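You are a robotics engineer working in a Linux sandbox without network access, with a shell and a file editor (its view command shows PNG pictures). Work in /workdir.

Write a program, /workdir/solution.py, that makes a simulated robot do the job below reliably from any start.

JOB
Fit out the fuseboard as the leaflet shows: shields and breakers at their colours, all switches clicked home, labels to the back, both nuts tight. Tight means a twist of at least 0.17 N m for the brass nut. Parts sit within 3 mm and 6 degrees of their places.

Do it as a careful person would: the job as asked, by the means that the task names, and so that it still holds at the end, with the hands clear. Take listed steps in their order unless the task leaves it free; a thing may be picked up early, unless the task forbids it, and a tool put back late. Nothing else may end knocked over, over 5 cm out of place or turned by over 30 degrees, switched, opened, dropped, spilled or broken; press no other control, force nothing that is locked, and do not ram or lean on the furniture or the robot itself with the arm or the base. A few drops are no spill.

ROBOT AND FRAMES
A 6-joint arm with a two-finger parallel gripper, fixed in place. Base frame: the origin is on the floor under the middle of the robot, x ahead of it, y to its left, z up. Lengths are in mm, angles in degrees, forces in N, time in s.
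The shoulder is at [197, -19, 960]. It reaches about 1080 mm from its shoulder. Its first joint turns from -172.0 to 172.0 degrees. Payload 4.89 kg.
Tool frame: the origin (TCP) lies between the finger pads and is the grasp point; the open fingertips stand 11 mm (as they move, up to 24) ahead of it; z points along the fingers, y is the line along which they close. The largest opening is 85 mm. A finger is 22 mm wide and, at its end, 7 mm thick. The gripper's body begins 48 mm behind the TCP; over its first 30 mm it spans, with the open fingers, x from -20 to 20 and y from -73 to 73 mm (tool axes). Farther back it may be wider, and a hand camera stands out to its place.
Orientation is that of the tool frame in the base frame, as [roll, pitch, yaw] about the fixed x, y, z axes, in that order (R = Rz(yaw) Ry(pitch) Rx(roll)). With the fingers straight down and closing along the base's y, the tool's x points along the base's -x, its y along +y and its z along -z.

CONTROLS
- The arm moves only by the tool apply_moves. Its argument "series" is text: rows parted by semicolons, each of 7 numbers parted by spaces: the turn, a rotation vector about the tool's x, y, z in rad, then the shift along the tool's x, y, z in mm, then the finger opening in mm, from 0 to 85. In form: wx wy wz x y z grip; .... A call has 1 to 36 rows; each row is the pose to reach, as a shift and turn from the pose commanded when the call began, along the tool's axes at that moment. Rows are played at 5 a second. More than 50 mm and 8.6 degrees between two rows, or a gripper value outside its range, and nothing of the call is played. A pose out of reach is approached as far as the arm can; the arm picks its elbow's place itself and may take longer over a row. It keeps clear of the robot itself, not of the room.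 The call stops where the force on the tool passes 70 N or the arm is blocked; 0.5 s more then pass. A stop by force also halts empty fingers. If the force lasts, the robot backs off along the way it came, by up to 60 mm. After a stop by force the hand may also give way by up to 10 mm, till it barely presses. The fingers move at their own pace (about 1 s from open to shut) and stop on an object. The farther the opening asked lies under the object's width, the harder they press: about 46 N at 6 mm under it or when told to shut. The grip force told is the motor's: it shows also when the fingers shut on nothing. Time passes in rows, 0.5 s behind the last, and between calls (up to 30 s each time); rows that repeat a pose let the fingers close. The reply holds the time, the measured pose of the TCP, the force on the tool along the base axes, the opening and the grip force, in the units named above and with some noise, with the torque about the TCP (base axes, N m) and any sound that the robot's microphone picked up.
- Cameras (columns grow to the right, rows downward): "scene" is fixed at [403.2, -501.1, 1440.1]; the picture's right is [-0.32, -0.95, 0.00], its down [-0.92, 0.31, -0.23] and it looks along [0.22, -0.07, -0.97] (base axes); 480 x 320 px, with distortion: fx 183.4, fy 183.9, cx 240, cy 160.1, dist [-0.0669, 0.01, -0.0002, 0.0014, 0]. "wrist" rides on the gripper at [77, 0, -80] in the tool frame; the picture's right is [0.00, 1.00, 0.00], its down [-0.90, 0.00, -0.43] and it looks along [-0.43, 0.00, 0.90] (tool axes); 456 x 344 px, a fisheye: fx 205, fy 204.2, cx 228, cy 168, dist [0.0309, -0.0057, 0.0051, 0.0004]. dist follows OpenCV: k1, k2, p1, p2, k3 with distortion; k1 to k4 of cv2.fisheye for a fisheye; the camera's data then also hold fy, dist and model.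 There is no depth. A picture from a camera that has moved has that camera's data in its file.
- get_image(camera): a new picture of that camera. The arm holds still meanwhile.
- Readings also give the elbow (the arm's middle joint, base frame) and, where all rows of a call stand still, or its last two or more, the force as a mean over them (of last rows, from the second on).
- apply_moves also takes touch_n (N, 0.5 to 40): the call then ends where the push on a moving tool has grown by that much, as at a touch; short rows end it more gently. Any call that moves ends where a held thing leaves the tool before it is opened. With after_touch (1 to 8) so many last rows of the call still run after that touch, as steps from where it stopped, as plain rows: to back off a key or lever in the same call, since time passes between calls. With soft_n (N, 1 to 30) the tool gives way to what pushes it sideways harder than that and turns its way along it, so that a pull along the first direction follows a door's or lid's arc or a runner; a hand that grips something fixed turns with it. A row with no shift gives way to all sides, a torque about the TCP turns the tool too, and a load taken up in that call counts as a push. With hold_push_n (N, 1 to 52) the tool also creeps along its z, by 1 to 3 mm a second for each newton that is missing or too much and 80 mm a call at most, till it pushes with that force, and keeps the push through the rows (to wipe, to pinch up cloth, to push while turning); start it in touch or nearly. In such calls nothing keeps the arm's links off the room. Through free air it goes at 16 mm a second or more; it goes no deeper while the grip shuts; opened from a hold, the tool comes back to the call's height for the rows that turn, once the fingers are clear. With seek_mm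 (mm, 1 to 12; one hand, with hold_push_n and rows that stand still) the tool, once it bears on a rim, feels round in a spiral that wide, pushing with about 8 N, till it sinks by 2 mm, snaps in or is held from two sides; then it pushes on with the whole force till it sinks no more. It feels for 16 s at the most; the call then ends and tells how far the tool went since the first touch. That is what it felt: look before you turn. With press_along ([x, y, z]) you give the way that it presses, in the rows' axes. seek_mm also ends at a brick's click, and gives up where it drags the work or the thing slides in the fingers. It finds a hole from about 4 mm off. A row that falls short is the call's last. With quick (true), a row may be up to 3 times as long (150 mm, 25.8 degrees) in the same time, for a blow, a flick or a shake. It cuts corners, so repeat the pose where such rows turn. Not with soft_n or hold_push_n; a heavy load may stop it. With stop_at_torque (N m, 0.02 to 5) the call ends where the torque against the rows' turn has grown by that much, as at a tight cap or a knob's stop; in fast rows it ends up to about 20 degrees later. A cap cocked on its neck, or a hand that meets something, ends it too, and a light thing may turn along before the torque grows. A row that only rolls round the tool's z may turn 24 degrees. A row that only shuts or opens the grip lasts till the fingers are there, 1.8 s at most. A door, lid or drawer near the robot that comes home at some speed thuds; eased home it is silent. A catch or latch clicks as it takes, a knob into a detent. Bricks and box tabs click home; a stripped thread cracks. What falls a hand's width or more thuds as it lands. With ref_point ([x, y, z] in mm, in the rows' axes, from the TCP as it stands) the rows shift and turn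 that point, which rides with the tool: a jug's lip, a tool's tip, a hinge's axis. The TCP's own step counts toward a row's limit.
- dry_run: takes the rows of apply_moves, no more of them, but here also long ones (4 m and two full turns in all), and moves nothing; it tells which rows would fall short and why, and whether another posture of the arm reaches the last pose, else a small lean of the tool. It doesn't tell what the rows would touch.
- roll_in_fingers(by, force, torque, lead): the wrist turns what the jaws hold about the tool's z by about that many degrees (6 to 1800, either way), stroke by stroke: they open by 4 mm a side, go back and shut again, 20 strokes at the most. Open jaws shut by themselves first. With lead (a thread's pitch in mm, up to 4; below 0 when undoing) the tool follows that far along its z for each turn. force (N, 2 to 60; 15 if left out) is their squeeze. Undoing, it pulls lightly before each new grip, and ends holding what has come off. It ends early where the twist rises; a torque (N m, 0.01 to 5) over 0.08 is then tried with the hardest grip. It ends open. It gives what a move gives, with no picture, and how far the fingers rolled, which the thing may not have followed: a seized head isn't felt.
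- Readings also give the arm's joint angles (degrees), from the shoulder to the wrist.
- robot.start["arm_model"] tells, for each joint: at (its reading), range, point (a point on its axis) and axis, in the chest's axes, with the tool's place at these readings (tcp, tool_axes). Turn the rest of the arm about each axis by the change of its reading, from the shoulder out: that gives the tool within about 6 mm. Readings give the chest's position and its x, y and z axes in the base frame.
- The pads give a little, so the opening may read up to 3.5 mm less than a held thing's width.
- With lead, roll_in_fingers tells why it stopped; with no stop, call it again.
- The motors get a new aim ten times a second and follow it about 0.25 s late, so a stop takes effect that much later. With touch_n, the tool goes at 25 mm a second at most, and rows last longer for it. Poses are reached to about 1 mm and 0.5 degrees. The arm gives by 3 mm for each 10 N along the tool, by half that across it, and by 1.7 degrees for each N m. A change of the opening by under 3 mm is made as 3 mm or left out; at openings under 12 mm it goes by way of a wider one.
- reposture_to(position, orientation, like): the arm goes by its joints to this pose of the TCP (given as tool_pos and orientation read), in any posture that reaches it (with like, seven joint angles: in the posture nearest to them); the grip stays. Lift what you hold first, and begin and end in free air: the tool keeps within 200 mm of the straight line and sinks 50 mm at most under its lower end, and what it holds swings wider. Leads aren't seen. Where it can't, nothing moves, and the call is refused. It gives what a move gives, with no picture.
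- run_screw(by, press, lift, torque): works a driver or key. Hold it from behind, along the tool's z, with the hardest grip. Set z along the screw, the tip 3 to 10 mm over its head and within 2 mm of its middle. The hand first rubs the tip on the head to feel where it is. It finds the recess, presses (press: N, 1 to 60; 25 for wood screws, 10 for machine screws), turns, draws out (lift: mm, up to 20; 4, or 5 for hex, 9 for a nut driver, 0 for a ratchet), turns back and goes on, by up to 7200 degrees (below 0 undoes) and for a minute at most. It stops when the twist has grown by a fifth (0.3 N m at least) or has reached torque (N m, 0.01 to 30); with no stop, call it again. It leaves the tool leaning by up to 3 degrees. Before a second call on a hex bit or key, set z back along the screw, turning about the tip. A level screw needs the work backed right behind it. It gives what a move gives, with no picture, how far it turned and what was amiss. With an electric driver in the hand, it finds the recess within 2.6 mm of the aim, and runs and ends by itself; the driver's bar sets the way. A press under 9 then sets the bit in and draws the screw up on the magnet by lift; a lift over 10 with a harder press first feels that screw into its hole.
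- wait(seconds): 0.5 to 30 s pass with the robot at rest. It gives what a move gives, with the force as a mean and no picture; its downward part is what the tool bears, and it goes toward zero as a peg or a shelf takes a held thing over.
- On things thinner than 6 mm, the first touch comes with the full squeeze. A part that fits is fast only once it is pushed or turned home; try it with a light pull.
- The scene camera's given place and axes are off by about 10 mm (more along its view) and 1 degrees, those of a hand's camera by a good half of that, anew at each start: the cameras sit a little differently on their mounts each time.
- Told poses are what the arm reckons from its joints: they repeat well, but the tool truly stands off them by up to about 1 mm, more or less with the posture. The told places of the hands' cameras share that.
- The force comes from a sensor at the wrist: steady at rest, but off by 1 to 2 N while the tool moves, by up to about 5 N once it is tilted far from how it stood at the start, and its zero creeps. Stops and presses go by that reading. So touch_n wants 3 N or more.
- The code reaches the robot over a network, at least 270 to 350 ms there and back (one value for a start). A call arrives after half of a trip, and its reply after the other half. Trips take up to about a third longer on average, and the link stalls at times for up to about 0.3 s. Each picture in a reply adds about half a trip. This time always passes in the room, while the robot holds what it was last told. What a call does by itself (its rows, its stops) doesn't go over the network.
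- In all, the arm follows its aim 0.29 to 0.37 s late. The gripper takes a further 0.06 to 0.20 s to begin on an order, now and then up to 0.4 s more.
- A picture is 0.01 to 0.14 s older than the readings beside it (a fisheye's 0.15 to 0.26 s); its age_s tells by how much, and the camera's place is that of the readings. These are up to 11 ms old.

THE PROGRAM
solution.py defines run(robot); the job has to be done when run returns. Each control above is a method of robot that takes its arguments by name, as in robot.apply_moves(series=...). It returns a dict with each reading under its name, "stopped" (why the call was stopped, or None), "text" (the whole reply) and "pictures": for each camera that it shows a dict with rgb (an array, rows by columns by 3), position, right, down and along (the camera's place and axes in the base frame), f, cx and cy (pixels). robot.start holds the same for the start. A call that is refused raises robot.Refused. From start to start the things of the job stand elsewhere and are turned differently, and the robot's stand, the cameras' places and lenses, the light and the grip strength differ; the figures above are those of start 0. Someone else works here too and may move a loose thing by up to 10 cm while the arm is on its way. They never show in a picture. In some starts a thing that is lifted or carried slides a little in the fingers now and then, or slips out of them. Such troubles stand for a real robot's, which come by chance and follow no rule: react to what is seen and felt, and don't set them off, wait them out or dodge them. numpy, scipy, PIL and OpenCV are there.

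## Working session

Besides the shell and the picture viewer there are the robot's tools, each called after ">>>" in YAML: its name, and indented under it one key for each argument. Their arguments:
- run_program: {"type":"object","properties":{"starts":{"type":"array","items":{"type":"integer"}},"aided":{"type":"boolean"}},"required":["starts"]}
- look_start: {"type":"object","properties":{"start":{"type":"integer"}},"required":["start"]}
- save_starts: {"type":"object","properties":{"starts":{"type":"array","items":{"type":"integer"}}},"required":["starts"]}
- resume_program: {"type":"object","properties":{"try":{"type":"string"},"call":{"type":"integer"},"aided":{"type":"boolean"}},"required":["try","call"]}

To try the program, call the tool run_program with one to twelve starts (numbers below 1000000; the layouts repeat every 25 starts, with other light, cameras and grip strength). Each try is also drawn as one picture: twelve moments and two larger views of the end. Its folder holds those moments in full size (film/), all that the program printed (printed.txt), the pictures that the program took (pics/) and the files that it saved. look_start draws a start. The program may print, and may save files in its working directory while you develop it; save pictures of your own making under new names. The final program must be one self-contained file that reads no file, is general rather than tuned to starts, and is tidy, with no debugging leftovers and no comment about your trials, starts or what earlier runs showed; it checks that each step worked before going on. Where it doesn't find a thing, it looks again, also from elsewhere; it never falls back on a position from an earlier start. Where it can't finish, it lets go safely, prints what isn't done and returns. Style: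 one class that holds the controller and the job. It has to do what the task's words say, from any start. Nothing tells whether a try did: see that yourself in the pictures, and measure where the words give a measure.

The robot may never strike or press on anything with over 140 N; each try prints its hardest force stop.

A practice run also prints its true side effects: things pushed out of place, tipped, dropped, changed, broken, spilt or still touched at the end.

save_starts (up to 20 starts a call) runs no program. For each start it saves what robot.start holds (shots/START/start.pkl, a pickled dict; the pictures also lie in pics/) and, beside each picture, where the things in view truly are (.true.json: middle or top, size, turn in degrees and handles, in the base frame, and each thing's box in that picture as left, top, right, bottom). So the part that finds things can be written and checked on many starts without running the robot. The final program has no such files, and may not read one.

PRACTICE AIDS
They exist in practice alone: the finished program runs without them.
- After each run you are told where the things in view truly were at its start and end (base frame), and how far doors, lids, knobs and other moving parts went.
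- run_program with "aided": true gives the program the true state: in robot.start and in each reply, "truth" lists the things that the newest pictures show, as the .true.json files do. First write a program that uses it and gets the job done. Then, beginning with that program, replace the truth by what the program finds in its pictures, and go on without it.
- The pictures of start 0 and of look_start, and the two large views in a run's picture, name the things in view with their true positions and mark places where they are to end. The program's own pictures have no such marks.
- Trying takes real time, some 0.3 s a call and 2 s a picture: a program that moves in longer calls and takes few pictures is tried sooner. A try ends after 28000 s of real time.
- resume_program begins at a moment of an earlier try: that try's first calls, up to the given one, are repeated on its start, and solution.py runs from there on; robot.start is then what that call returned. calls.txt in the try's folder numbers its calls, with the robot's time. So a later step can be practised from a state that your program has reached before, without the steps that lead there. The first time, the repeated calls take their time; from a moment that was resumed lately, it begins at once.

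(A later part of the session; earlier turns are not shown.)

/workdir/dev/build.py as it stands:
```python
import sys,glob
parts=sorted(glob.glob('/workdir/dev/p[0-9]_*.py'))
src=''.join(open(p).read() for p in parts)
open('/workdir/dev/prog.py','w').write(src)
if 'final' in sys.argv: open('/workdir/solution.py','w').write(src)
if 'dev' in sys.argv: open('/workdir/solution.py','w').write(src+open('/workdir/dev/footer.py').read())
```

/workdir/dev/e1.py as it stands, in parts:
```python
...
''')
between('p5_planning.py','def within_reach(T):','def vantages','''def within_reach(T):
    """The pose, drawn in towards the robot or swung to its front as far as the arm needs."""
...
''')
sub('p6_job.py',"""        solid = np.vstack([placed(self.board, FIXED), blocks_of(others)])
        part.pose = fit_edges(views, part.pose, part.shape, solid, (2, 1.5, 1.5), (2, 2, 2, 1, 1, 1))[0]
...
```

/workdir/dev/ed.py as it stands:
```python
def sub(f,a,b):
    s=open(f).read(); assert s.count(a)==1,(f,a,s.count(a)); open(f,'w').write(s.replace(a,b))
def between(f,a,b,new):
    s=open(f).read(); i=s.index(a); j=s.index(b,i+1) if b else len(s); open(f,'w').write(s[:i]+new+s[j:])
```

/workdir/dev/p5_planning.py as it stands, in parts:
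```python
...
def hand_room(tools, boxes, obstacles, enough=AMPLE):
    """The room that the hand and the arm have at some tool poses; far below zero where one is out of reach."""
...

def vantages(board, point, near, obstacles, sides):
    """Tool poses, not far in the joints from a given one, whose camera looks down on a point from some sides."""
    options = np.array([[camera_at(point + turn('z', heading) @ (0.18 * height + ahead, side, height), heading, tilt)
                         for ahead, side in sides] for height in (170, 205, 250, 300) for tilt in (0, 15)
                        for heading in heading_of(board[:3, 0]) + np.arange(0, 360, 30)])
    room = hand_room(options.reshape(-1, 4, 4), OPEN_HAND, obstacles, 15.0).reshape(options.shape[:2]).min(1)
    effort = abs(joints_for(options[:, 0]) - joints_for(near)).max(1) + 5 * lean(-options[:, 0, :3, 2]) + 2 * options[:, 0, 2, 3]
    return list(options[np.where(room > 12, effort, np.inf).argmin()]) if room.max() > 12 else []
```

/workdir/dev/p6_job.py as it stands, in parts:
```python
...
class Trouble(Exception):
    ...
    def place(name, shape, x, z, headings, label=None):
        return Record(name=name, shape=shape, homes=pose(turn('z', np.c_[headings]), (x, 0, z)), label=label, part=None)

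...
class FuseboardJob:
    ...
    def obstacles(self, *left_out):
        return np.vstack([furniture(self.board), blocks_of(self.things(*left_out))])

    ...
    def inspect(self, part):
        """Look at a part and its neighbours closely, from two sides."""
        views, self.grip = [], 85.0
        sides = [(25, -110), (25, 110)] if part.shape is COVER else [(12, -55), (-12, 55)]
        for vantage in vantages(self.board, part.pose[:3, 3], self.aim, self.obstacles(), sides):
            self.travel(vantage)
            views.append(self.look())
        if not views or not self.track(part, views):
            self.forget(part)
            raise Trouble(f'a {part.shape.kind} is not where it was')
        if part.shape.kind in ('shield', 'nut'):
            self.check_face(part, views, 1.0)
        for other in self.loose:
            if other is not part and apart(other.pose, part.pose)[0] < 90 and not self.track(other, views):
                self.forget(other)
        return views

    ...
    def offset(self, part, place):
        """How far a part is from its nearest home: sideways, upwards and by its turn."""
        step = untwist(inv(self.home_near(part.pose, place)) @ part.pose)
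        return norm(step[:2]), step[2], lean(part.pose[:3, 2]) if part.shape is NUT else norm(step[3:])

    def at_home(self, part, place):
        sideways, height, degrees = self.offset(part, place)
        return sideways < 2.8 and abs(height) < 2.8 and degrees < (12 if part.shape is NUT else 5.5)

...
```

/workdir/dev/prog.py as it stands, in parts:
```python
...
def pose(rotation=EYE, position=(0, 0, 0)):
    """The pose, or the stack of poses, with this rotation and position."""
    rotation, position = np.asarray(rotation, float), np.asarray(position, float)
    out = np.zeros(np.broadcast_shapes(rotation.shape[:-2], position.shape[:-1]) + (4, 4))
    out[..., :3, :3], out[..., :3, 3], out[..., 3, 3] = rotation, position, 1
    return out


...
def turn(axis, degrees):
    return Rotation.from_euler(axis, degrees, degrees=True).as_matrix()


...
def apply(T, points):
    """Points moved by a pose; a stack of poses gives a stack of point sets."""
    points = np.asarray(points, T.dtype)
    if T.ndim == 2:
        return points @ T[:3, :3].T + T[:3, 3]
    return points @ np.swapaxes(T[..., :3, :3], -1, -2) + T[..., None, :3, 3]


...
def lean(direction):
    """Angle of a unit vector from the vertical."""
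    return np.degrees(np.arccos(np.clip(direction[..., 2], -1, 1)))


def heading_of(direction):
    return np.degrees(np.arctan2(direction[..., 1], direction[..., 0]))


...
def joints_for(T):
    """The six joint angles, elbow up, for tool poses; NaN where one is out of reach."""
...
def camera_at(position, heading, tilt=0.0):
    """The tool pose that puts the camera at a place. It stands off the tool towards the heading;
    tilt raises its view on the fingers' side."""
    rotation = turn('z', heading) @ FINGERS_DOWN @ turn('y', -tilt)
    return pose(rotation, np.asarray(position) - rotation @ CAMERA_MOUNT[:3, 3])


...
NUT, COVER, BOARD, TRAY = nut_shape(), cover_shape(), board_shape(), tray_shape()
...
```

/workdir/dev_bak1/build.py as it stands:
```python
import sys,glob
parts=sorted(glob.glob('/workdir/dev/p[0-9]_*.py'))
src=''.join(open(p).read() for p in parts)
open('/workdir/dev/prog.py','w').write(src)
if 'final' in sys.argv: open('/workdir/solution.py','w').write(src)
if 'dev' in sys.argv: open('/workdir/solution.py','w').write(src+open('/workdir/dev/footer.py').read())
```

```bash
cd /workdir/dev && cat p4_search.py; cat dv.py; cat t_reg.py
```

```text
# ------------------------------------------------------------------------------- finding the parts

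MAT = np.array([(x, y, 0) for x in range(-360, 361, 20) for y in range(-225, 91, 20)])
SURE, LIKELY = 0.72, 0.6
STRIDES = np.vstack([np.zeros(6), 9 * np.eye(6), -9 * np.eye(6)])
ANY_HUE, GROUNDS = (-999, 999, 1), ('table', 'mat', 'stand')
# Each look of a material: what lies behind it, then hue, saturation and brightness against the mat
# as lowest value, highest value and the softness of those limits.
LOOKS = {
    'green': [('any', (100, 155, 10), (0.2, 2, 0.08), (0.3, 9, 0.1))],
    'red': [('any', (-15, 10.5, 4), (0.36, 2, 0.08), (0.55, 9, 0.1))],
    'yellow': [('any', (40.5, 66, 2.5), (0.3, 2, 0.04), (0.85, 9, 0.1)), ('mat', (38, 66, 3), (0.2, 2, 0.05), (0.8, 9, 0.1))],
    'blue': [('any', (200, 240, 8), (0.24, 2, 0.08), (0.4, 9, 0.1))],
    'orange': [('any', (11, 28, 2.5), (0.32, 2, 0.06), (1.08, 9, 0.12)), ('mat', (11, 31, 3), (0.45, 2, 0.2), (0.8, 9, 0.1))],
    'white': [('any', ANY_HUE, (-1, 0.14, 0.04), (1.15, 9, 0.15))],
    'dark': [('any', ANY_HUE, (-1, 0.14, 0.05), (-1, 0.72, 0.2)), ('any', (19, 330, 5), (-1, 2, 1), (-1, 0.6, 0.15)),
             ('mat', ANY_HUE, (-1, 2, 1), (-1, 0.62, 0.2)), ('stand', ANY_HUE, (-1, 0.42, 0.1), (-1, 0.85, 0.15))],
    'brass': [('any', (37.5, 58, 2), (0.4, 2, 0.08), (0.5, 9, 0.1)), ('mat', (34, 58, 3), (0.2, 2, 0.08), (0.45, 9, 0.1))],
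    'grey': [('any', ANY_HUE, (-1, 0.14, 0.05), (1.0, 9, 0.3)), ('table', ANY_HUE, (-1, 0.16, 0.05), (0.6, 9, 0.15)),
             ('stand', ANY_HUE, (-1, 0.14, 0.05), (0.7, 9, 0.15))],
    'brown': [('any', (14, 29.5, 2.5), (0.27, 2, 0.06), (0.2, 1.2, 0.1))],
}


FAR, DIRECTIONS = 60000, {}


def packed(values):
    """Values from -1 to 1 as bytes."""
    return np.rint(127 * (np.clip(values, -1, 1) + 1)).astype(np.uint8)


def unpacked(values):
    return np.float32(values) / 127 - 1


def depth_of(view, blocks):
    """The distance to the nearest block at each pixel."""
    depth = np.full(view.rays.shape[:2], FAR, np.uint16)
    corners = corners_of(blocks)
    outlines = project(view, np.concatenate([corners, (corners + corners[:, [1, 3, 0, 2, 5, 7, 4, 6]]) / 2], 1))
    for block, outline in zip(blocks, outlines):
        (left, top), (right, bottom) = np.maximum(outline.min(0) - 6, 0), np.maximum(outline.max(0) + 7, 0)
        patch = np.s_[int(top):int(bottom), int(left):int(right)]
        rays = view.rays[patch].reshape(-1, 3) @ np.float32(view.camera[:3, :3].T)
        reach = reach_of(view.camera[:3, 3], rays, block[None]).reshape(depth[patch].shape)
        depth[patch] = np.minimum(depth[patch], reach + 0.5)
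    return depth


def prepare(view, board, grey):
    """Work out what the fixed things hide in a view, and the mat's grey in it.
    The grey of an earlier view serves where this one shows too little of the mat."""
    pixels, lens = np.dstack(np.indices(view.rgb.shape[:2])[::-1]), (*view.focal, *view.centre, *view.lens)
    if lens not in DIRECTIONS:
        DIRECTIONS[lens] = directions_of(view, pixels).astype(np.float32)
    view.rays, view.maps = DIRECTIONS[lens], {}
    fixed = placed(board, np.vstack([BOARD.boxes, TRAY.boxes[1:]]))
    blind = ~in_picture(view, pixels) | (depth_of(view, view.hand + np.r_[0, 0, 0, 1, 1, 1, [0] * 9]) < FAR)
    view.depth = np.where(blind, np.uint16(0), depth_of(view, fixed))
    over_mat = depth_of(view, placed(board, box(373, (-236, 98), (-1, 0))[None])) < FAR
    view.behind = np.where(view.depth < FAR, GROUNDS.index('stand'), over_mat).astype(np.uint8)
    mat = colours_at(view, apply(board, MAT), fixed) + 5
    if grey is not None:
        balanced = mat / grey
        mat = mat[np.ptp(balanced, axis=1) < 0.13 * balanced.max(1)]
    elif len(mat):
        mat = mat[mat[:, 2] / mat[:, 0] > np.percentile(mat[:, 2] / mat[:, 0], 55)]
    view.grey = np.median(mat[mat[:, 1] >= np.percentile(mat[:, 1], 40)], 0) if len(mat) > 12 else grey
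    return view


def material_map(view, material):
    """How well each pixel suits a material, packed."""
    if material == 'label':
        return np.maximum.reduce([material_map(view, colour) for colour in COLOURS])
    if material not in view.maps:
        balanced = cv2.GaussianBlur((np.float32(view.rgb) + 5) / np.float32(view.grey), (0, 0), 0.6)
        hue, saturation, value = cv2.split(cv2.cvtColor(balanced, cv2.COLOR_RGB2HSV))
        features, best = (hue - np.float32(360) * (hue > 330), saturation, value), np.float32(-1)
        for behind, *limits in LOOKS[material]:
            fit = np.minimum.reduce([np.minimum(x - low, high - x) / soft for x, (low, high, soft) in zip(features, limits)])
            best = np.maximum(best, fit if behind == 'any' else np.where(view.behind == GROUNDS.index(behind), fit, -1))
        view.maps[material] = packed(best)
    return view.maps[material]


def edge_maps(view):
    """For six directions, how much each pixel looks like an edge that runs that way, packed."""
    if 'edges' not in view.maps:
        tone = cv2.GaussianBlur(np.log(np.float32(view.rgb) + 30), (0, 0), 0.9)
        dx, dy = (cv2.Sobel(tone, -1, *order, scale=0.125) for order in ((1, 0), (0, 1)))
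        xx, xy, yy = (cv2.transform(a * b, np.full((1, 3), 1 / 3)) for a, b in ((dx, dx), (dx, dy), (dy, dy)))
        across = [np.sqrt(abs(float(s * s) * xx - float(2 * s * c) * xy + float(c * c) * yy)) for c, s, _ in spokes(12)[:6]]
        ridges = (np.tanh(np.maximum(across[k] - across[k - 3] - 0.004, 0) / 0.035) for k in range(6))
        view.maps['edges'] = [packed(cv2.GaussianBlur(m, (0, 0), 1.0) - 0.7 * cv2.blur(m, (15, 15))) for m in ridges]
    return view.maps['edges']


def evidence_for(view, shape, others):
    """The edge maps and those of a shape's materials, one under the other, without what other things
    account for. Only the cover accounts for what is brown, and for nothing else."""
    used, layer = np.unique(shape.skin[:, 7].astype(int), return_inverse=True)
    depth, ceiling = view.depth, np.full(view.depth.shape, packed(1.0))
    for covers in (False, True):
        theirs = depth_of(view, blocks_of([other for other in others if (other.shape is COVER) == covers]))
        taken = cv2.dilate((theirs < view.depth).astype(np.uint8), np.ones((3, 3), np.uint8)) > 0
        limit = np.maximum(packed(1.0) - material_map(view, 'brown'), packed(0.0)) if covers and taken.any() else packed(0.0)
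        depth, ceiling = np.minimum(depth, theirs), np.where(taken, np.minimum(ceiling, limit), ceiling)
    maps = [np.minimum(material_map(view, MATERIALS[k]), packed(1.0) if shape is COVER else ceiling) for k in used]
    main = np.maximum(maps[list(used).index(MATERIALS.index(shape.material))], np.minimum(np.max(maps, 0), packed(0.4)))
    return Record(view=view, maps=np.vstack(edge_maps(view) + maps), depth=depth, layer=6 + layer, main=main,
                  others=blocks_of(others))


def sight(clue, seen, eyes, shape, places):
    """Pixels and distances of a shape's samples for a stack of poses, and how much each one counts."""
    points = apply(seen, places)
    distance = np.sqrt(np.einsum('ijk,ijk->ij', points, points))
    pixels = np.clip(pixels_of(clue.view, points), 0, np.float32(clue.depth.shape[::-1]) - 1)
    weight = (cv2.remap(clue.depth, pixels, None, cv2.INTER_NEAREST) > distance - 3) * (200 / np.maximum(distance, 130)) ** 2
    body, outer = np.float32(shape.boxes[0]), ~inside(places, shape.boxes[0], 0.1)
    if outer.any() and shape is not COVER:
        slowness = 1 / (eyes[:, None] - places[outer] + 1e-6)
        middle, spread = (body[:3] - places[outer]) * slowness, body[3:] * abs(slowness)
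        near = np.maximum.reduce(np.moveaxis(middle - spread, -1, 0).copy())
        weight[:, outer] *= (near < 0) | (near > np.minimum.reduce(np.moveaxis(middle + spread, -1, 0).copy()))
    return pixels, distance, weight


def tally(clues, poses, shape, every=1):
    """For each pose: how much of the area seen suits the shape's materials, that area, how much of
    the edge length seen lies on edges, and that length."""
    skin, edges = np.float32(shape.skin[::every]), np.float32(shape.edges[::every])
    sums = np.zeros((4, len(poses)))
    for clue in clues:
        seen, height = np.float32(inv(clue.view.camera) @ poses), len(clue.depth)
        eyes = -(seen[:, None, :3, 3] @ seen[:, :3, :3])[:, 0]
        pixels, distance, weight = sight(clue, seen, eyes, shape, skin[:, :3])
        area = weight * skin[:, 6] * np.maximum(eyes @ skin[:, 3:6].T - dot(skin[:, :3], skin[:, 3:6]), 0) / distance
        pixels[..., 1] += height * clue.layer[::every]
        sums[:2] += dot(area, unpacked(sample(clue.maps, pixels))), area.sum(1)

        pixels, distance, weight = sight(clue, seen, eyes, shape, edges[:, :3])
        one, other = (eyes @ edges[:, k:k + 3].T - dot(edges[:, :3], edges[:, k:k + 3]) for k in (6, 9))
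        dx, dy = np.moveaxis(pixels_of(clue.view, apply(seen, edges[:, :3] + edges[:, 3:6])) - pixels, -1, 0)
        shows = np.where(edges[:, 12] > 0, one * other < 0, np.maximum(one, other) > 0.1 * distance)
        length = weight * shows * edges[:, 13] * np.minimum(np.hypot(dx, dy) * distance / 200, 1)
        pixels[..., 1] += height * (np.rint(np.arctan2(dy, dx) * (6 / np.pi)) % 6)
        sums[2:] += dot(length, unpacked(sample(clue.maps, pixels))), length.sum(1)
    return every * sums


def climb(score, poses, steps, axes=range(6), arm=25.0):
    """Move each pose uphill on a score, in shrinking steps along and about its own axes."""
    probes, best = np.eye(6)[list(axes)] * np.r_[1, 1, 1, [57.3 / arm] * 3], score(poses)
    for step in steps:
        tried = poses[:, None] @ twist(step * np.vstack([probes, -probes]))
        values = score(tried.reshape(-1, 4, 4)).reshape(len(poses), -1)
        plus, minus = np.split(values, 2, 1)
        bend = np.maximum(2 * best[:, None] - plus - minus, abs(plus - minus).max(1, keepdims=True) / 3 + 1e-6)
        joint = poses @ twist(step * np.clip((plus - minus) / (2 * bend), -1, 1) @ probes)
        tried = np.concatenate([poses[:, None], joint[:, None], tried], 1)
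        values = np.c_[best, score(joint), values]
        poses, best = tried[np.arange(len(poses)), values.argmax(1)], values.max(1)
    return poses, best


def seeds_for(clues, shape, points, count):
    """The points, well apart, at which most views show a patch of a shape's main material."""
    total, weight, half = np.full(len(points), -0.5), np.full(len(points), 0.5), shape.boxes[0, 3:]
    for clue in clues:
        patches = (cv2.GaussianBlur(unpacked(clue.main), (0, 0), 0.8 * half.min() - 2.5)
                   - 0.6 * (cv2.blur(unpacked(clue.main), (int(8 * half.min()),) * 2) + 1))
        distance = norm(points - clue.view.camera[:3, 3], axis=1)
        column, row = np.clip(project(clue.view, points).round().astype(int), 0, np.array(patches.shape[::-1]) - 1).T
        seen = (clue.depth[row, column] > distance) * (250 / np.maximum(distance, 200)) ** 2
        total, weight = total + seen * patches[row, column], weight + seen
    rating, seeds = total / weight, []
    while len(seeds) < count and rating.max(initial=-1) > -0.4:
        seeds.append(points[rating.argmax()])
        rating[norm((points - seeds[-1]) * (1, 1, 0.6), axis=1) < 12 + 1.2 * half.min()] = -1
    return seeds


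def nearest_views(views, point, count):
    """The views that show a point best."""
    showing = [view for view in views if in_picture(view, project(view, point), 12)
               and view.depth[tuple(project(view, point)[::-1].astype(int))] > 0]
    return sorted(showing, key=lambda view: norm(view.camera[:3, 3] - point))[:count]


def sunk(board, poses, shape):
    """How far poses put a shape's body into the table or the fixed things."""
    body = shape.boxes[:2 if shape is COVER else 1, None]
    outline = body[..., :3] + body[..., 3:] * np.vstack([CORNERS, EYE, -EYE]) * (0.8 if shape is NUT else 1)
    points = apply(inv(board) @ poses, outline.reshape(-1, 3))
    depth = (FIXED[:, 3:] - abs(points[:, :, None] - FIXED[:, :3])).min(-1).max(-1)
    return np.maximum(np.maximum(depth, TABLE - points[..., 2]).max(1) - (5 if shape is COVER else 2), 0)


def best_of(poses, values, count, mm):
    """The best poses that differ from each other by some distance or a like turn."""
    chosen, values = [], values.copy()
    while len(chosen) < count and np.isfinite(values.max()):
        chosen.append(poses[values.argmax()])
        values[norm((poses - chosen[-1])[:, :3] * (20, 20, 20, 1), axis=(1, 2)) < mm] = -np.inf
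    return np.array(chosen)


def merit_of(clues, board, shape, poses, every=1, leniency=0.0):
    """How well the pictures bear out each of some poses of a shape. Leniency lets a rough guess that
    is in sight beat one that is hidden."""
    suited, area, edged, length = tally(clues, poses, shape, every)
    return suited + leniency * area + 14 * (edged - 0.28 * length) - (0.04 * area + 40) * sunk(board, poses, shape)


def judge(clues, board, shape, blocks, T, **freedom):
    """A thing at a pose that is refined on its edges, with its marks of quality."""
    T, share = fit_edges([clue.view for clue in clues], T, shape, blocks, (3, 2.5, 2, 1.5, 1.5), **freedom)
    suited, area, edged, length = tally(clues, T[None], shape)[:, 0]
    overlap = -room_of(placed(T[None], shape.boxes[:1]), clues[0].others, -5.0)[0] - 5
    quality = (suited / (area + 100) + 2 * edged / (length + 20) + share) / 3 - (sunk(board, T[None], shape)[0] + overlap) / 30
    return Record(shape=shape, pose=T, quality=quality, share=share, area=area,
                  merit=merit_of(clues, board, shape, T[None])[0])


def locate(clues, board, shape, blocks, starts, rough=True):
    """The best fit of a shape that can be reached from some starting poses."""
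    score, arm = partial(merit_of, clues, board, shape), min(norm(shape.boxes[0, 3:]), 90)
    for keep, steps, leniency in ((30, (7, 7, 5), 0.5), (12, (4, 4, 3), 0), (6, (2.5, 2), 0))[0 if rough else 1:]:
        sparse = partial(score, every=1 if shape is NUT else 3, leniency=leniency)
        values = np.concatenate([sparse(starts[k:k + 1000]) for k in range(0, len(starts), 1000)])
        starts, values = climb(sparse, best_of(starts, values, keep, 2 * steps[0]), steps, arm=arm)
    starts = best_of(starts, values, 3, 5)
    if shape.kind in ('breaker', 'main', 'nut'):
        middle = shift(*shape.boxes[0, :3])
        starts = np.vstack([starts, starts[0] @ middle @ twist(180 * np.eye(6)[3:]) @ inv(middle)])
    peaks = best_of(*climb(score, starts, (2, 1.5, 1), arm=arm), 3, 4)
    options = sorted((judge(clues, board, shape, blocks, T) for T in peaks), key=lambda option: -option.merit)
    if rough and options[0].quality < SURE:
        options.append(locate(clues, board, shape, blocks, options[0].pose @ twist(STRIDES), rough=False))
    return max(options, key=lambda option: option.merit)


def rank_of(option):
    """What fits of one thing in unlike stances are compared by. A nut looks much the same from all sides,
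    so its edges count for more; a lying one, whose curved top has few, is given the benefit of the doubt."""
    if option.shape is NUT:
        return option.quality + option.share + 0.08 * (abs(option.pose[2, 2]) < 0.5)
    return option.merit


def locate_near(clues, board, shape, blocks, point):
    """The best fit of a shape in any of its stances with its body's middle near a point."""
    headings = turn('z', np.arange(0, shape.turns, 20)[:, None])
    offsets, options = 0.4 * norm(shape.boxes[0, 3:]) * np.vstack([0 * UP, -UP, spokes(6)]), []
    for stances in (STANDING, ON_SIDE) if shape is NUT else (shape.stances,):
        rotations = np.vstack([headings @ stance for stance in stances])
        starts = pose(rotations[:, None], point + offsets) @ shift(*-shape.boxes[0, :3])
        options.append(locate(clues, board, shape, blocks, starts.reshape(-1, 4, 4)))
    return max(options, key=rank_of)


def follow(views, board, shape, others, T):
    """A thing found again at or near a pose. The cover may also hang on one stud or both."""
    clues = [evidence_for(view, shape, others) for view in views]
    solid = np.vstack([placed(board, FIXED), blocks_of(others)])
    hung = [(0, 0, z, 0, tilt, 0) for z, tilt in ((12, 4.5), (12, -4.5), (24, 0), (30, 0))]
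    steps = np.vstack([STRIDES, hung]) if shape is COVER else STRIDES
    kept, local = judge(clues, board, shape, solid, T), locate(clues, board, shape, solid, T @ twist(steps), rough=False)
    best = kept if kept.merit + 0.03 * abs(kept.merit) > local.merit else local
    if len(views) > 1 and shape is not COVER and best.quality < (0.86 if shape is NUT else SURE):
        other = locate_near(clues, board, shape, solid, apply(T, shape.boxes[0, :3]))
        if rank_of(other) > rank_of(best) + 0.03 * abs(rank_of(best)):
            return other
    return best


def follow_in_hand(view, board, shape, others, T):
    """A held thing found again. One view tells little of its distance, so that is kept unless the
    thing has clearly slid, which it does mostly downwards and only in the plane of the pads."""
    clues, solid, hold = [evidence_for(view, shape, others)], blocks_of(others), inv(T) @ view.tool
    x, _, z = apply(inv(view.tool), T[:3, 3]) - CAMERA_MOUNT[:3, 3]
    sight_line = pose(hold[:3, :3] @ turn('y', np.degrees(np.arctan2(x, z))))
    spread = (0.02, 0.3, 0.02, 0.3, 0.1, 0.2) if shape is COVER else (0.5, 0.3, 0.04, 0.05, 0.15, 0.1)
    kept = judge(clues, board, shape, solid, T, spread=spread, frame=sight_line)

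    def score(poses):
        aside = norm((poses[:, :2, 3] - T[:2, 3]), axis=1)
        return merit_of(clues, board, shape, poses) - 0.02 * kept.area * aside

    slides = twist([(x, 0, z, 0, tilt, 0) for x in (-5, 0, 5) for z in (0, 4, 8, 13) for tilt in (-16, -8, 0, 8, 16)])
    tools, values = climb(lambda tools: score(tools @ inv(hold)), view.tool @ slides, (3, 2, 1), (0, 2, 4))
    upright = pose(T[:3, :3].T @ turn('z', heading_of(view.tool[:3, 1]) - 90), hold[:3, 3])
    options = [judge(clues, board, shape, solid, start, spread=(0.1, 0.3, 3, 0.1, 1, 0.1), frame=upright)
               for start in [T] + list(best_of(tools, values, 3, 3) @ inv(hold))]
    slid = max(options, key=lambda option: option.quality)
    return slid if slid.quality > kept.quality + (0.13 if apart(T, kept.pose)[0] < 1.5 else -0.03) else kept


def settle(views, board, thing, others):
    """A thing's pose refined in some views. If that suits them about as well, it is set level, and
    down on the surface that it is next to."""
    shape, blocks = thing.shape, np.vstack([placed(board, FIXED), blocks_of(others)])
    T, share = fit_edges(views, thing.pose, shape, blocks, (2, 1.5, 1.5), (2, 2, 2, 1, 1, 1))
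    if shape is NUT and abs(T[2, 2]) < 0.5:
        T = T @ pose(turn('z', heading_of(T[2, :3])))
    k = abs(T[2, :3]).argmax()
    tipped = np.cross(np.sign(T[2, k]) * T[:3, k], UP)
    if norm(tipped) > 0.14:
        return T
    flat = pose(Rotation.from_rotvec(tipped).as_matrix() @ T[:3, :3], T[:3, 3])
    flat, flat_share = fit_edges(views, flat, shape, blocks, (2, 1.5, 1.5), (2, 2, 2, 1e-3, 1e-3, 1),
                                 pose(flat[:3, :3].T))
    bottom = corners_of(placed(inv(board) @ flat, shape.boxes[:2]))[..., 2].min()
    drop = min((bottom - surface for surface in (TABLE, 0, HOLDER_TOP, RACK_TOP, BOARD_TOP)), key=abs)
    return moved(flat, -drop * (abs(drop) < 2.2) * UP) if flat_share > share - 0.04 else T


def label_of(views, breaker, others):
    """How well a breaker's label and toggle suit each colour, summed over the area seen."""
    skin = BREAKER.skin[BREAKER.skin[:, 7] == MATERIALS.index('label')]
    points, normals = apply(breaker.pose, skin[:, :3]), skin[:, 3:6] @ breaker.pose[:3, :3].T
    total = np.zeros(len(COLOURS))
    for view in views:
        towards, pixels = view.camera[:3, 3] - points, project(view, points)
        distance = norm(towards, axis=1)
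        shown = in_picture(view, pixels) & unhidden(view, points, blocks_of(others + [breaker]))
        weight = shown * np.maximum(dot(towards, normals) / distance - 0.2, 0) * (200 / distance) ** 2
        total += [weight @ (unpacked(sample(material_map(view, colour), pixels[None])[0]) + 1) for colour in COLOURS]
    return total


def grooves_on(view, T, side, blocks):
    """How plainly a broad face of a shield shows the underside's two grooves; about 1 at the limit."""
    along = np.arange(-25, 25.1, 0.5)
    points = apply(T, [(half * x, y, 7 * side) for half in (-1, 1) for x in (8.5, 9.5, 10.5) for y in along])
    colours = colours_at(view, points, blocks)
    if len(colours) < len(points):
        return None
    tone = np.log(colours + 30).reshape(2, 3, len(along), 3).mean(1)
    left, right = gaussian_filter1d(tone, 1, 1) - gaussian_filter1d(tone, 4, 1, mode='nearest')
    weaker = min((left * right)[abs(abs(along - middle) - 4) < 2.1].mean() for middle in (-16, 16))
    return np.sqrt(max(weaker, 0)) / 0.008


def hole_in(view, T, side, blocks):
    """How plainly an end of a nut shows the threaded hole; about 1 at the limit."""
    disc = np.vstack([radius * spokes(12) for radius in (1, 2.5, 4, 5.5)])
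    colours = colours_at(view, apply(T, np.vstack([disc + (2.15 + side * z) * UP for z in (8.35, 12.65)])), blocks)
    if len(colours) < 2 * len(disc):
        return None
    dark, bright = np.percentile(colours[:, :2].sum(1) + 20, (4, 75))
    return np.log(bright / dark) / 0.45


def faces_seen(views, thing, others):
    """For each view that shows the top (1) or the underside (-1) of a shield or a nut, going by its pose:
    which of them, and how much that face looks like an underside."""
    seen, marks_on = [], hole_in if thing.shape is NUT else grooves_on
    for view in views:
        eye = apply(inv(thing.pose), view.camera[:3, 3])
        if abs(eye[2]) > 0.6 * norm(eye):
            seen.append((np.sign(eye[2]), marks_on(view, thing.pose, np.sign(eye[2]), blocks_of(others))))
    return [(side, marks) for side, marks in seen if marks is not None]


def turned_over(T, shape):
    middle = shift(*shape.boxes[0, :3])
    return T @ middle @ pose(turn('y', 180)) @ inv(middle)


def search(views, board, shape, others, points, likely, count):
    """Up to so many things of a shape, best first: at one of some likely poses or with their bodies
    near some of the points."""
    found, tries, likely = [], 4 * count + 10, list(likely)
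    while tries > 0 and sum(thing.quality > SURE for thing in found) < count:
        known, clues = others + found, {}
        clues.update((id(view), evidence_for(view, shape, known)) for view in views)
        solid = np.vstack([placed(board, FIXED), blocks_of(known)])
        seeds = [] if likely else seeds_for(clues.values(), shape, points, tries)
        tries, thing = tries if likely else len(seeds), None
        while (likely or seeds) and not (thing and thing.quality > LIKELY):
            if likely:
                starts = likely.pop(0)
                seed, fit = starts[:, :3, 3].mean(0), partial(locate, starts=starts)
            else:
                seed, tries = seeds.pop(0), tries - 1
                points, fit = points[norm((points - seed) * (1, 1, 0.6), axis=1) > 16], partial(locate_near, point=seed)
            near = [clues[id(view)] for view in nearest_views(views, seed, 5)]
            thing = fit(near, board, shape, solid) if len(near) > 1 else None
        if thing and thing.quality > LIKELY:
            found.append(thing)
    return sorted(found, key=lambda thing: -thing.quality)[:count]
from prog import *
import prog,pickle,time
from show import sheet
CAL=pickle.load(open('/workdir/data/cal.pkl','rb'))
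def load(s):
    d=pickle.load(open('/workdir/data/s%d.pkl'%s,'rb')); B,c=CAL[s]
    V={n:view_of(p,c,85) for n,p in d['views'] if p}
    return B,V,d['truth']
def shape_for(kind,mat): return {'breaker':BREAKER,'main':MAIN,'nut':NUT,'cover':COVER}.get(kind) or SHIELDS[COLOURS.index(mat)]
def overlay(v,things,k=1.5,crop=(0,240,40,416),col=(255,0,255)):
    im=cv2.resize(np.ascontiguousarray(v.rgb[...,::-1]).astype(np.uint8),None,fx=k,fy=k,interpolation=cv2.INTER_CUBIC)
    for t in things:
        m=match_edges(v,t.pose,t.shape,blocks_of([]),2)
        if m:
            for p in project(v,apply(t.pose,m.points)): cv2.circle(im,tuple(((p+.5)*k-.5).round().astype(int)),1 if k>1.9 else 0,col,-1)
    return np.ascontiguousarray(im[int(crop[0]*k):int(crop[1]*k),int(crop[2]*k):int(crop[3]*k)][::-1,::-1])
def lv(run,n,prep=True):
    d=Record(**pickle.load(open('/workdir/runs/%s/v%03d.pkl'%(run,n),'rb'))); d.n=n
    d.parts=[Record(shape=shape_for(k,m),pose=T) for k,m,T in d.things]
    if prep and d.board is not None: prepare(d,d.board,d.grey)
    return d
def held(v): return min(v.parts,key=lambda p:norm(p.pose[:3,3]-v.tool[:3,3]))
def zoom(v,things,centre,r=60,k=4,cols=((255,0,255),(0,255,255),(0,0,255)),txt=None):
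    c=project(v,centre).round().astype(int)
    im=cv2.getRectSubPix(np.ascontiguousarray(v.rgb[...,::-1]).astype(np.uint8),(2*r+1,2*r+1),(float(c[0]),float(c[1])))
    im=cv2.resize(im,None,fx=k,fy=k,interpolation=cv2.INTER_CUBIC)
    for t,col in zip(things,list(cols)*9):
        m=match_edges(v,t.pose,t.shape,blocks_of([]),2)
        if m:
            for p in project(v,apply(t.pose,m.points)): cv2.circle(im,tuple(((p-c+r+.5)*k-.5).round().astype(int)),1,col,-1)
    im=np.ascontiguousarray(im[::-1,::-1]); cv2.putText(im,txt or str(v.n),(5,20),0,.6,(0,255,0),2); return im
from dv import *
import re,glob,sys
np.set_printoptions(linewidth=200,suppress=True,precision=1)
kind=sys.argv[2]; res=[]
def truth(v,shape,T):
    if not v.truth: return np.zeros(3),-1
    key={'main':'main','breaker':'breaker','nut':'brass nut','cover':'cover frame'}.get(shape.kind) or shape.material+' shield'
    c=[t for t in v.truth if key in t['name'] and 'centre' in t]
    if not c: return np.zeros(3),-1
    t=min(c,key=lambda t:norm(np.array(t['centre'])-T[:3,3])); return v.board[:3,:3].T@(T[:3,3]-t['centre']),t.get('tilt',-1)
for f in sorted(glob.glob('../runs/%s/log.txt'%sys.argv[1])):
    R=f.split('/')[2]
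    for l in open(f):
        m=re.search(r'follow (\S+) v\[([\d, ]+)\] q(\S+) a\S+ \((\S+) (\S+) (\S+)\|',l)
        if not m or not re.search(kind,m[1]): continue
        ns=eval('['+m[2]+']'); pos=np.array([float(m[k]) for k in (4,5,6)])
        if len(ns)<2: continue
        vs=[lv(R,n) for n in ns]; v=max(vs,key=lambda v:v.n); P=apply(v.board,pos)
        c=[p for p in v.parts if (p.shape.material+'_sh' if p.shape.kind=='shield' else p.shape.kind)==m[1]]
        if not c: continue
        c=min(c,key=lambda p:norm(p.pose[:3,3]-P))
        r=follow(vs,v.board,c.shape,[p for p in v.parts if p is not c],c.pose)
        e,tilt=truth(v,c.shape,r.pose); t=lean(r.pose[:3,2]); res.append((float(m[3]),r.quality,norm(e)))
        if abs(r.quality-float(m[3]))>0.06 or norm(r.pose[:3,3]-P)>2.5 or tilt>=0 and abs(t-tilt)>12:
            print(R[4:],m[1],ns,'q %s->%.2f'%(m[3],r.quality),pos,'err',e,'t%.0f/%.0f'%(t,tilt),flush=True)
print(len(res),np.mean(res,0).round(3).tolist())
```

```bash
cd /workdir/dev && cat ed.py && cat > t_tmp.py <<'EOF'
from ed import *
between('p5_planning.py','def vantages(','    room = hand_room(options','''def vantages(board, part, near, obstacles):
    """Two tool poses, not far in the joints from a given one, whose camera looks down on a part from
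    two sides, or on the two ends of the cover."""
    sides = ((-130, 25, 0), (130, 25, 0)) if part.shape is COVER else ((0, 12, -55), (0, -12, 55))
    options = np.array([[camera_at(apply(part.pose, (x, 0, 0)) + turn('z', heading) @ (0.18 * height + ahead, side, height),
                                   heading, tilt) for x, ahead, side in sides]
                        for height in (170, 205, 250, 300) for tilt in (0, 15)
                        for heading in heading_of(board[:3, 0]) + np.arange(0, 360, 30)])
''')
sub('p6_job.py','''        sides = [(25, -110), (25, 110)] if part.shape is COVER else [(12, -55), (-12, 55)]
        for vantage in vantages(self.board, part.pose[:3, 3], self.aim, self.obstacles(), sides):''','''        for vantage in vantages(self.board, part, self.aim, self.obstacles()):''')
EOF
python t_tmp.py; tail -14 p5_planning.py; python build.py; grep -h "follow cover" ../runs/02[05]_*/log.txt | cut -c1-150 | head -70
```

```text
def sub(f,a,b):
    s=open(f).read(); assert s.count(a)==1,(f,a,s.count(a)); open(f,'w').write(s.replace(a,b))
def between(f,a,b,new):
    s=open(f).read(); i=s.index(a); j=s.index(b,i+1) if b else len(s); open(f,'w').write(s[:i]+new+s[j:])
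    return pose(EYE, np.outer(drop, -UP)) @ track


def vantages(board, part, near, obstacles):
    """Two tool poses, not far in the joints from a given one, whose camera looks down on a part from
    two sides, or on the two ends of the cover."""
    sides = ((-130, 25, 0), (130, 25, 0)) if part.shape is COVER else ((0, 12, -55), (0, -12, 55))
    options = np.array([[camera_at(apply(part.pose, (x, 0, 0)) + turn('z', heading) @ (0.18 * height + ahead, side, height),
                                   heading, tilt) for x, ahead, side in sides]
                        for height in (170, 205, 250, 300) for tilt in (0, 15)
                        for heading in heading_of(board[:3, 0]) + np.arange(0, 360, 30)])
    room = hand_room(options.reshape(-1, 4, 4), OPEN_HAND, obstacles, 15.0).reshape(options.shape[:2]).min(1)
    effort = abs(joints_for(options[:, 0]) - joints_for(near)).max(1) + 5 * lean(-options[:, 0, :3, 2]) + 2 * options[:, 0, 2, 3]
    return list(options[np.where(room > 12, effort, np.inf).argmin()]) if room.max() > 12 else []
 242     follow cover v[48, 47] q0.92 a19245 (0.2 -160.7 4.7|3 0 0) moved 0.4/3.2 ERR(-0 0 -2 t3/0)
 306     follow cover v[60, 61, 59] q0.91 a32044 (0.3 -160.8 5.1|-1 0 0) moved 0.4/3.7 ERR(0 0 -1 t1/0)
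1112     follow cover v[164, 165] q0.88 a28234 (-0.0 -161.1 5.0|0 -0 0) moved 0.7/1.3 ERR(0 1 -1 t0/0)
1116     follow cover v[166] q0.95 a12961 (-0.1 -161.5 4.5|1 -0 0) moved 0.7/0.8 ERR(0 0 -2 t1/0)
1147     follow cover v[168, 169] q0.75 a16664 (0.4 -0.5 55.5|1 0 -0) moved 0.7/1.3 ERR(1 1 0 t1/0)
1583     follow cover v[182, 183, 184] q0.89 a32857 (0.2 0.3 54.2|-1 0 0) moved 1.2/0.9 ERR(1 0 -1 t1/0)
1109     follow cover v[157, 158] q0.92 a32115 (0.0 -161.3 5.5|-0 0 -0) moved 0.3/0.2 ERR(1 0 -0 t0/0)
1115     follow cover v[159] q0.87 a13090 (0.4 -160.3 4.0|-0 1 -0) moved 1.9/0.5 ERR(1 1 -2 t1/0)
1149     follow cover v[161, 162] q0.79 a16735 (0.9 1.0 55.9|1 -1 180) moved 1.5/0.8 ERR(3 1 1 t1/0)
1583     follow cover v[176, 177, 178] q0.90 a35928 (-1.0 1.7 53.6|-0 -1 -180) moved 2.6/0.6 ERR(-0 1 -1 t1/0)
 910     follow cover v[127, 128] q0.82 a22710 (-2.4 -172.5 4.6|0 0 8) moved 0.7/0.5 ERR(-0 -0 -2 t0/0)
1171     follow cover v[159, 160] q0.93 a28151 (-2.8 -172.6 5.3|0 -0 8) moved 0.8/0.5 ERR(-0 0 -1 t0/0)
1176     follow cover v[161] q0.93 a13303 (-3.1 -173.3 4.2|1 -1 8) moved 1.3/0.7 ERR(-1 -0 -2 t1/0)
1206     follow cover v[163, 164] q0.80 a16246 (-0.9 1.0 55.6|1 0 -0) moved 1.4/1.4 ERR(-0 1 0 t1/0)
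1653     follow cover v[177, 178, 179] q0.91 a34492 (-0.5 0.8 54.5|-0 0 -0) moved 1.3/0.4 ERR(-0 0 -1 t0/0)
 899     follow cover v[134, 135] q0.90 a30902 (-0.0 -160.7 4.6|-1 -0 -0) moved 0.9/0.4 ERR(0 1 -2 t1/0)
 905     follow cover v[136] q0.85 a13211 (0.2 -160.6 4.0|-1 0 0) moved 0.7/0.6 ERR(1 1 -2 t1/0)
 938     follow cover v[138, 139] q0.76 a16315 (-0.9 0.7 56.7|-0 -1 -180) moved 1.8/0.5 ERR(-0 1 1 t1/0)
1369     follow cover v[152, 153, 154] q0.85 a34642 (-0.2 1.1 53.5|-0 2 180) moved 2.1/1.1 ERR(0 1 -2 t1/0)
 967     follow cover v[135, 136] q0.90 a29666 (-0.7 -161.0 5.2|0 -0 -0) moved 0.7/0.9 ERR(-1 -0 -1 t0/0)
 972     follow cover v[137] q0.92 a13505 (-0.3 -161.5 4.2|1 -1 0) moved 1.2/0.7 ERR(-1 -1 -2 t1/0)
1001     follow cover v[139, 140] q0.76 a16584 (1.1 -0.3 55.7|0 0 0) moved 1.2/0.5 ERR(-1 -1 0 t1/0)
1427     follow cover v[153, 154, 155] q0.86 a34925 (1.2 0.3 54.5|-1 0 0) moved 1.4/1.1 ERR(-1 -1 -1 t1/0)
1090     follow cover v[154, 155] q0.96 a33073 (-0.4 -161.2 5.6|-1 0 0) moved 0.6/0.6 ERR(-0 -0 -0 t1/0)
1096     follow cover v[156] q0.90 a13184 (-0.7 -160.9 4.3|-1 -1 0) moved 1.4/1.0 ERR(-1 0 -2 t1/0)
1224     follow cover v[178, 177, 179, 176] q0.72 a41145 (-38.7 -129.2 53.6|16 20 -102) moved 0.5/0.4 ERR(0 -0 -0 t22/22)
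1297     follow cover v[187, 186, 197, 195] q0.62 a56893 (-38.4 -129.2 53.1|16 21 -102) moved 0.5/0.3 ERR(0 -0 -1 t22/22)
1371     follow cover v[216, 215, 214, 217] q0.69 a45201 (-38.7 -129.1 53.6|16 20 -102) moved 0.6/0.4 ERR(0 -0 -0 t22/22)
1444     follow cover v[225, 235, 226, 233] q0.63 a56727 (-38.8 -129.2 53.1|16 20 -102) moved 0.5/0.2 ERR(0 -0 -1 t22/22)
1517     follow cover v[254, 252, 253, 255] q0.70 a41693 (-38.6 -129.1 53.5|16 20 -102) moved 0.5/0.3 ERR(0 -0 -0 t22/22)
1591     follow cover v[273, 272, 274, 271] q0.72 a41067 (-38.6 -129.2 53.5|16 20 -102) moved 0.1/0.2 ERR(0 -0 -1 t22/22)
1664     follow cover v[282, 281, 292, 290] q0.63 a57076 (-38.5 -129.3 53.2|16 21 -102) moved 0.3/0.4 ERR(0 -0 -1 t22/22)
1736     follow cover v[311, 310, 309, 312] q0.68 a45264 (-38.6 -129.1 53.5|16 20 -102) moved 0.4/0.3 ERR(0 -0 -0 t22/22)
1809     follow cover v[320, 330, 321, 328] q0.61 a57088 (-38.7 -129.4 53.3|16 20 -102) moved 0.4/0.4 ERR(0 -0 -1 t23/22)
1881     follow cover v[349, 347, 348, 350] q0.70 a41715 (-38.8 -129.3 53.5|16 20 -102) moved 0.3/0.4 ERR(0 -0 -1 t22/22)
1954     follow cover v[368, 367, 369, 366] q0.72 a41197 (-38.7 -129.2 53.5|16 20 -102) moved 0.2/0.3 ERR(0 -0 -0 t22/22)
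2026     follow cover v[377, 376, 387, 385] q0.62 a57317 (-38.4 -129.4 53.2|16 21 -102) moved 0.5/0.5 ERR(1 -0 -1 t23/22)
1062     follow cover v[138, 139] q0.95 a31869 (0.0 -161.8 5.8|-1 -0 -0) moved 0.2/0.2 ERR(-0 -1 -1 t1/0)
1068     follow cover v[140] q0.96 a14204 (0.5 -161.4 4.7|-0 0 -0) moved 1.2/0.5 ERR(0 -0 -2 t1/0)
1103     follow cover v[142, 143] q0.77 a17440 (-0.1 0.6 56.2|1 -1 180) moved 1.1/0.9 ERR(-0 -0 0 t1/0)
1559     follow cover v[156, 157, 158] q0.84 a34616 (-0.1 0.6 54.6|0 -2 -180) moved 0.9/1.0 ERR(0 0 -1 t1/0)
 994     follow cover v[138, 139] q0.88 a28800 (-0.1 -160.9 5.5|-0 0 -0) moved 0.8/0.6 ERR(-0 -0 -1 t0/0)
1000     follow cover v[140] q0.83 a12868 (0.6 -161.0 3.8|0 1 -0) moved 1.9/1.1 ERR(1 -0 -3 t1/0)
1034     follow cover v[142, 143] q0.75 a16096 (-0.6 0.9 56.2|0 -1 180) moved 1.4/0.4 ERR(-0 1 1 t0/0)
1474     follow cover v[156, 157, 158] q0.82 a33424 (-0.7 1.7 54.1|0 2 180) moved 2.2/1.1 ERR(0 0 -2 t1/0)
 882     follow cover v[126, 127] q0.89 a31065 (0.0 -160.8 4.8|0 -0 0) moved 0.9/1.0 ERR(-0 -0 -1 t0/0)
 887     follow cover v[128] q0.96 a14501 (-0.1 -161.2 5.0|1 -0 -0) moved 0.5/0.7 ERR(-0 -1 -1 t1/0)
 916     follow cover v[130, 131] q0.76 a17414 (-0.1 0.2 56.4|0 1 -0) moved 1.1/0.6 ERR(0 -0 1 t1/0)
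1352     follow cover v[144, 145, 146] q0.88 a35676 (-0.3 0.7 54.4|-1 -0 -0) moved 1.2/1.0 ERR(-1 0 -1 t1/0)
 367     follow cover v[65, 66] q0.92 a18960 (1.0 -160.7 4.1|-1 -0 0) moved 1.0/0.9 ERR(0 -0 -2 t1/0)
 944     follow cover v[140, 141] q0.88 a30078 (-0.5 -161.0 5.1|1 -0 -0) moved 1.1/1.8 ERR(-0 0 -1 t1/0)
 948     follow cover v[142] q0.95 a13306 (-1.1 -161.5 4.0|1 -1 -0) moved 1.3/0.6 ERR(-1 -0 -2 t1/0)
 977     follow cover v[144, 145] q0.71 a16401 (-0.4 0.2 55.8|-0 0 0) moved 0.7/0.2 ERR(-0 0 0 t0/0)
1216     follow cover v[155, 156, 157] q0.87 a35662 (-0.4 0.6 54.2|-1 -0 0) moved 1.3/0.8 ERR(-0 0 -1 t1/0)
1455     follow cover v[169, 170, 171] q0.87 a34543 (-0.5 0.7 54.1|-1 -0 0) moved 1.5/1.1 ERR(-0 0 -1 t1/0)
 330     follow cover v[61, 60] q0.96 a20399 (-0.4 -160.8 5.0|2 0 0) moved 0.4/2.0 ERR(-0 0 -1 t2/0)
 428     follow cover v[74, 78, 77] q0.92 a32615 (-0.1 -160.6 4.6|-0 -0 -0) moved 0.4/2.5 ERR(-0 0 -2 t0/0)
 766     follow cover v[123, 124, 120] q0.96 a27389 (-0.8 -160.9 5.0|2 0 0) moved 0.5/2.4 ERR(-1 0 -1 t2/0)
1252     follow cover v[186, 187] q0.92 a27131 (-0.4 -160.9 5.2|-0 -0 -0) moved 0.5/2.5 ERR(-0 1 -1 t0/0)
1257     follow cover v[188] q0.99 a12334 (-0.4 -161.3 5.1|1 -0 0) moved 1.0/1.2 ERR(-0 0 -1 t1/0)
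1286     follow cover v[190, 191] q0.80 a16504 (0.0 0.6 57.2|-1 0 -0) moved 2.0/0.8 ERR(-0 0 2 t1/0)
1715     follow cover v[204, 205, 206] q0.89 a31645 (0.5 1.0 54.5|-1 0 0) moved 1.4/1.3 ERR(-0 1 -1 t1/0)
 228     follow cover v[41, 45] q0.89 a16080 (1.9 -160.6 3.6|-0 -0 0) moved 1.3/0.5 ERR(2 -1 -3 t0/0)
 389     follow cover v[69, 68] q0.95 a19657 (0.3 -160.8 4.6|2 0 0) moved 1.6/2.0 ERR(0 -1 -2 t2/0)
 605     follow cover v[100, 101] q0.93 a17720 (-0.4 -160.5 4.2|2 -0 0) moved 0.6/0.3 ERR(-0 -1 -2 t2/0)
 830     follow cover v[129, 128] q0.90 a15343 (-0.5 -160.6 4.6|0 -0 0) moved 0.4/1.7 ERR(-0 -1 -2 t0/0)
1313     follow cover v[194, 195, 193] q0.93 a35335 (-0.3 -161.4 5.1|-1 -0 -0) moved 0.7/1.2 ERR(0 -1 -1 t1/0)
1383     follow cover v[203, 213, 212, 211] q0.93 a40091 (-0.4 -161.5 5.1|-0 -0 -0) moved 0.2/0.7 ERR(0 -1 -1 t0/0)
1454     follow cover v[232, 231, 233, 230] q0.91 a42345 (0.0 -161.1 4.7|-1 0 0) moved 0.7/0.8 ERR(1 -1 -2 t1/0)
1622     follow cover v[260, 261] q0.88 a31152 (-0.8 -161.3 5.1|0 -0 0) moved 0.8/1.2 ERR(0 -1 -1 t0/0)
```

```bash
cd /workdir/dev && cat > t_tmp.py <<'EOF'
from ed import *
sub('p5_planning.py','''    effort = abs(joints_for(options[:, 0]) - joints_for(near)).max(1) + 5 * lean(-options[:, 0, :3, 2]) + 2 * options[:, 0, 2, 3]
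''','''    first = options[:, 0]
    effort = abs(joints_for(first) - joints_for(near)).max(1) + 5 * lean(-first[:, :3, 2]) + 2 * first[:, 2, 3]
    effort += 200 * abs(first[:, :3, 0] @ part.pose[:3, 0]) * (part.shape is COVER)
''')
sub('p6_job.py','''        sideways, height, degrees = self.offset(part, place)
        return sideways < 2.8 and abs(height) < 2.8 and degrees < (12 if part.shape is NUT else 5.5)''','''        """Whether a part shows in its place. The studs centre a cover that is down, and keep a nut upright."""
        sideways, height, degrees = self.offset(part, place)
        return (sideways < (6 if part.shape is COVER else 2.8) and -4 < height < 2.8
                and degrees < (12 if part.shape is NUT else 5.5))''')
EOF
python t_tmp.py; python build.py; grep -n "cover" ../runs/025_start15/log.txt | tail -22 | cut -c1-170; ls ../runs/025_start15 | tail -3; tail -5 ../runs/025_start15/calls.txt | cut -c1-200
```

```text
595:2279     not home cover frame [12.8 17.2 36.5]
597:2279   pick cover (0.6 -12.8 72.5|36 -0 0) w77/85 lean 0/0 -> (0.6 -12.8 72.5|36 -0 0)
598:2282     follow cover v[363] q0.61 a13596 (0.8 -12.9 72.9|37 -0 0) moved 0.4/0.5 ERR(0 -1 -1 t37/36)
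600:2294 !! TROUBLE the grasp on a cover failed
601:2298 == advance cover frame call 1086
602:2305     follow cover v[364, 365] q0.62 a24100 (0.5 -12.9 72.3|36 -0 0) moved 0.3/0.1 ERR(0 -1 -2 t36/36)
603:2305     not home cover frame [12.9 17.  36.4]
605:2305   pick cover (0.5 -12.9 72.3|36 -0 0) w77/85 lean 0/0 -> (0.5 -12.9 72.3|36 -0 0)
606:2308     follow cover v[366] q0.60 a13591 (0.7 -12.9 72.8|37 -0 0) moved 0.5/0.9 ERR(0 -1 -1 t37/36)
608:2321 !! TROUBLE the grasp on a cover failed
609:2324 == advance cover frame call 1099
610:2332     follow cover v[367, 368] q0.63 a24309 (0.5 -12.9 72.5|36 -0 0) moved 0.3/0.1 ERR(0 -1 -2 t36/36)
611:2332     not home cover frame [12.9 17.2 36.4]
613:2332   pick cover (0.5 -12.9 72.5|36 -0 0) w77/85 lean 0/0 -> (0.5 -12.9 72.5|36 -0 0)
614:2335     follow cover v[369] q0.61 a13581 (1.2 -12.9 72.7|37 -0 0) moved 0.7/0.8 ERR(1 -1 -2 t37/36)
616:2348 !! TROUBLE the grasp on a cover failed
617:2351 == advance cover frame call 1112
618:2359     follow cover v[370, 371] q0.62 a24473 (0.4 -12.9 72.5|36 -0 0) moved 0.6/0.1 ERR(0 -1 -2 t36/36)
619:2359     not home cover frame [13.  17.2 36.5]
621:2359   pick cover (0.4 -12.9 72.5|36 -0 0) w77/85 lean 0/0 -> (0.4 -12.9 72.5|36 -0 0)
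622:2362     follow cover v[372] q0.61 a13514 (0.8 -13.0 72.6|37 -0 0) moved 0.4/0.9 ERR(0 -1 -2 t37/36)
624:2374 !! TROUBLE the grasp on a cover failed
v370.pkl
v371.pkl
v372.pkl
1121 2372.7 s apply_moves
1122 2374.5 s apply_moves
1123 2376.6 s apply_moves
1124 2378.1 s apply_moves
1125 2383.7 s apply_moves
```

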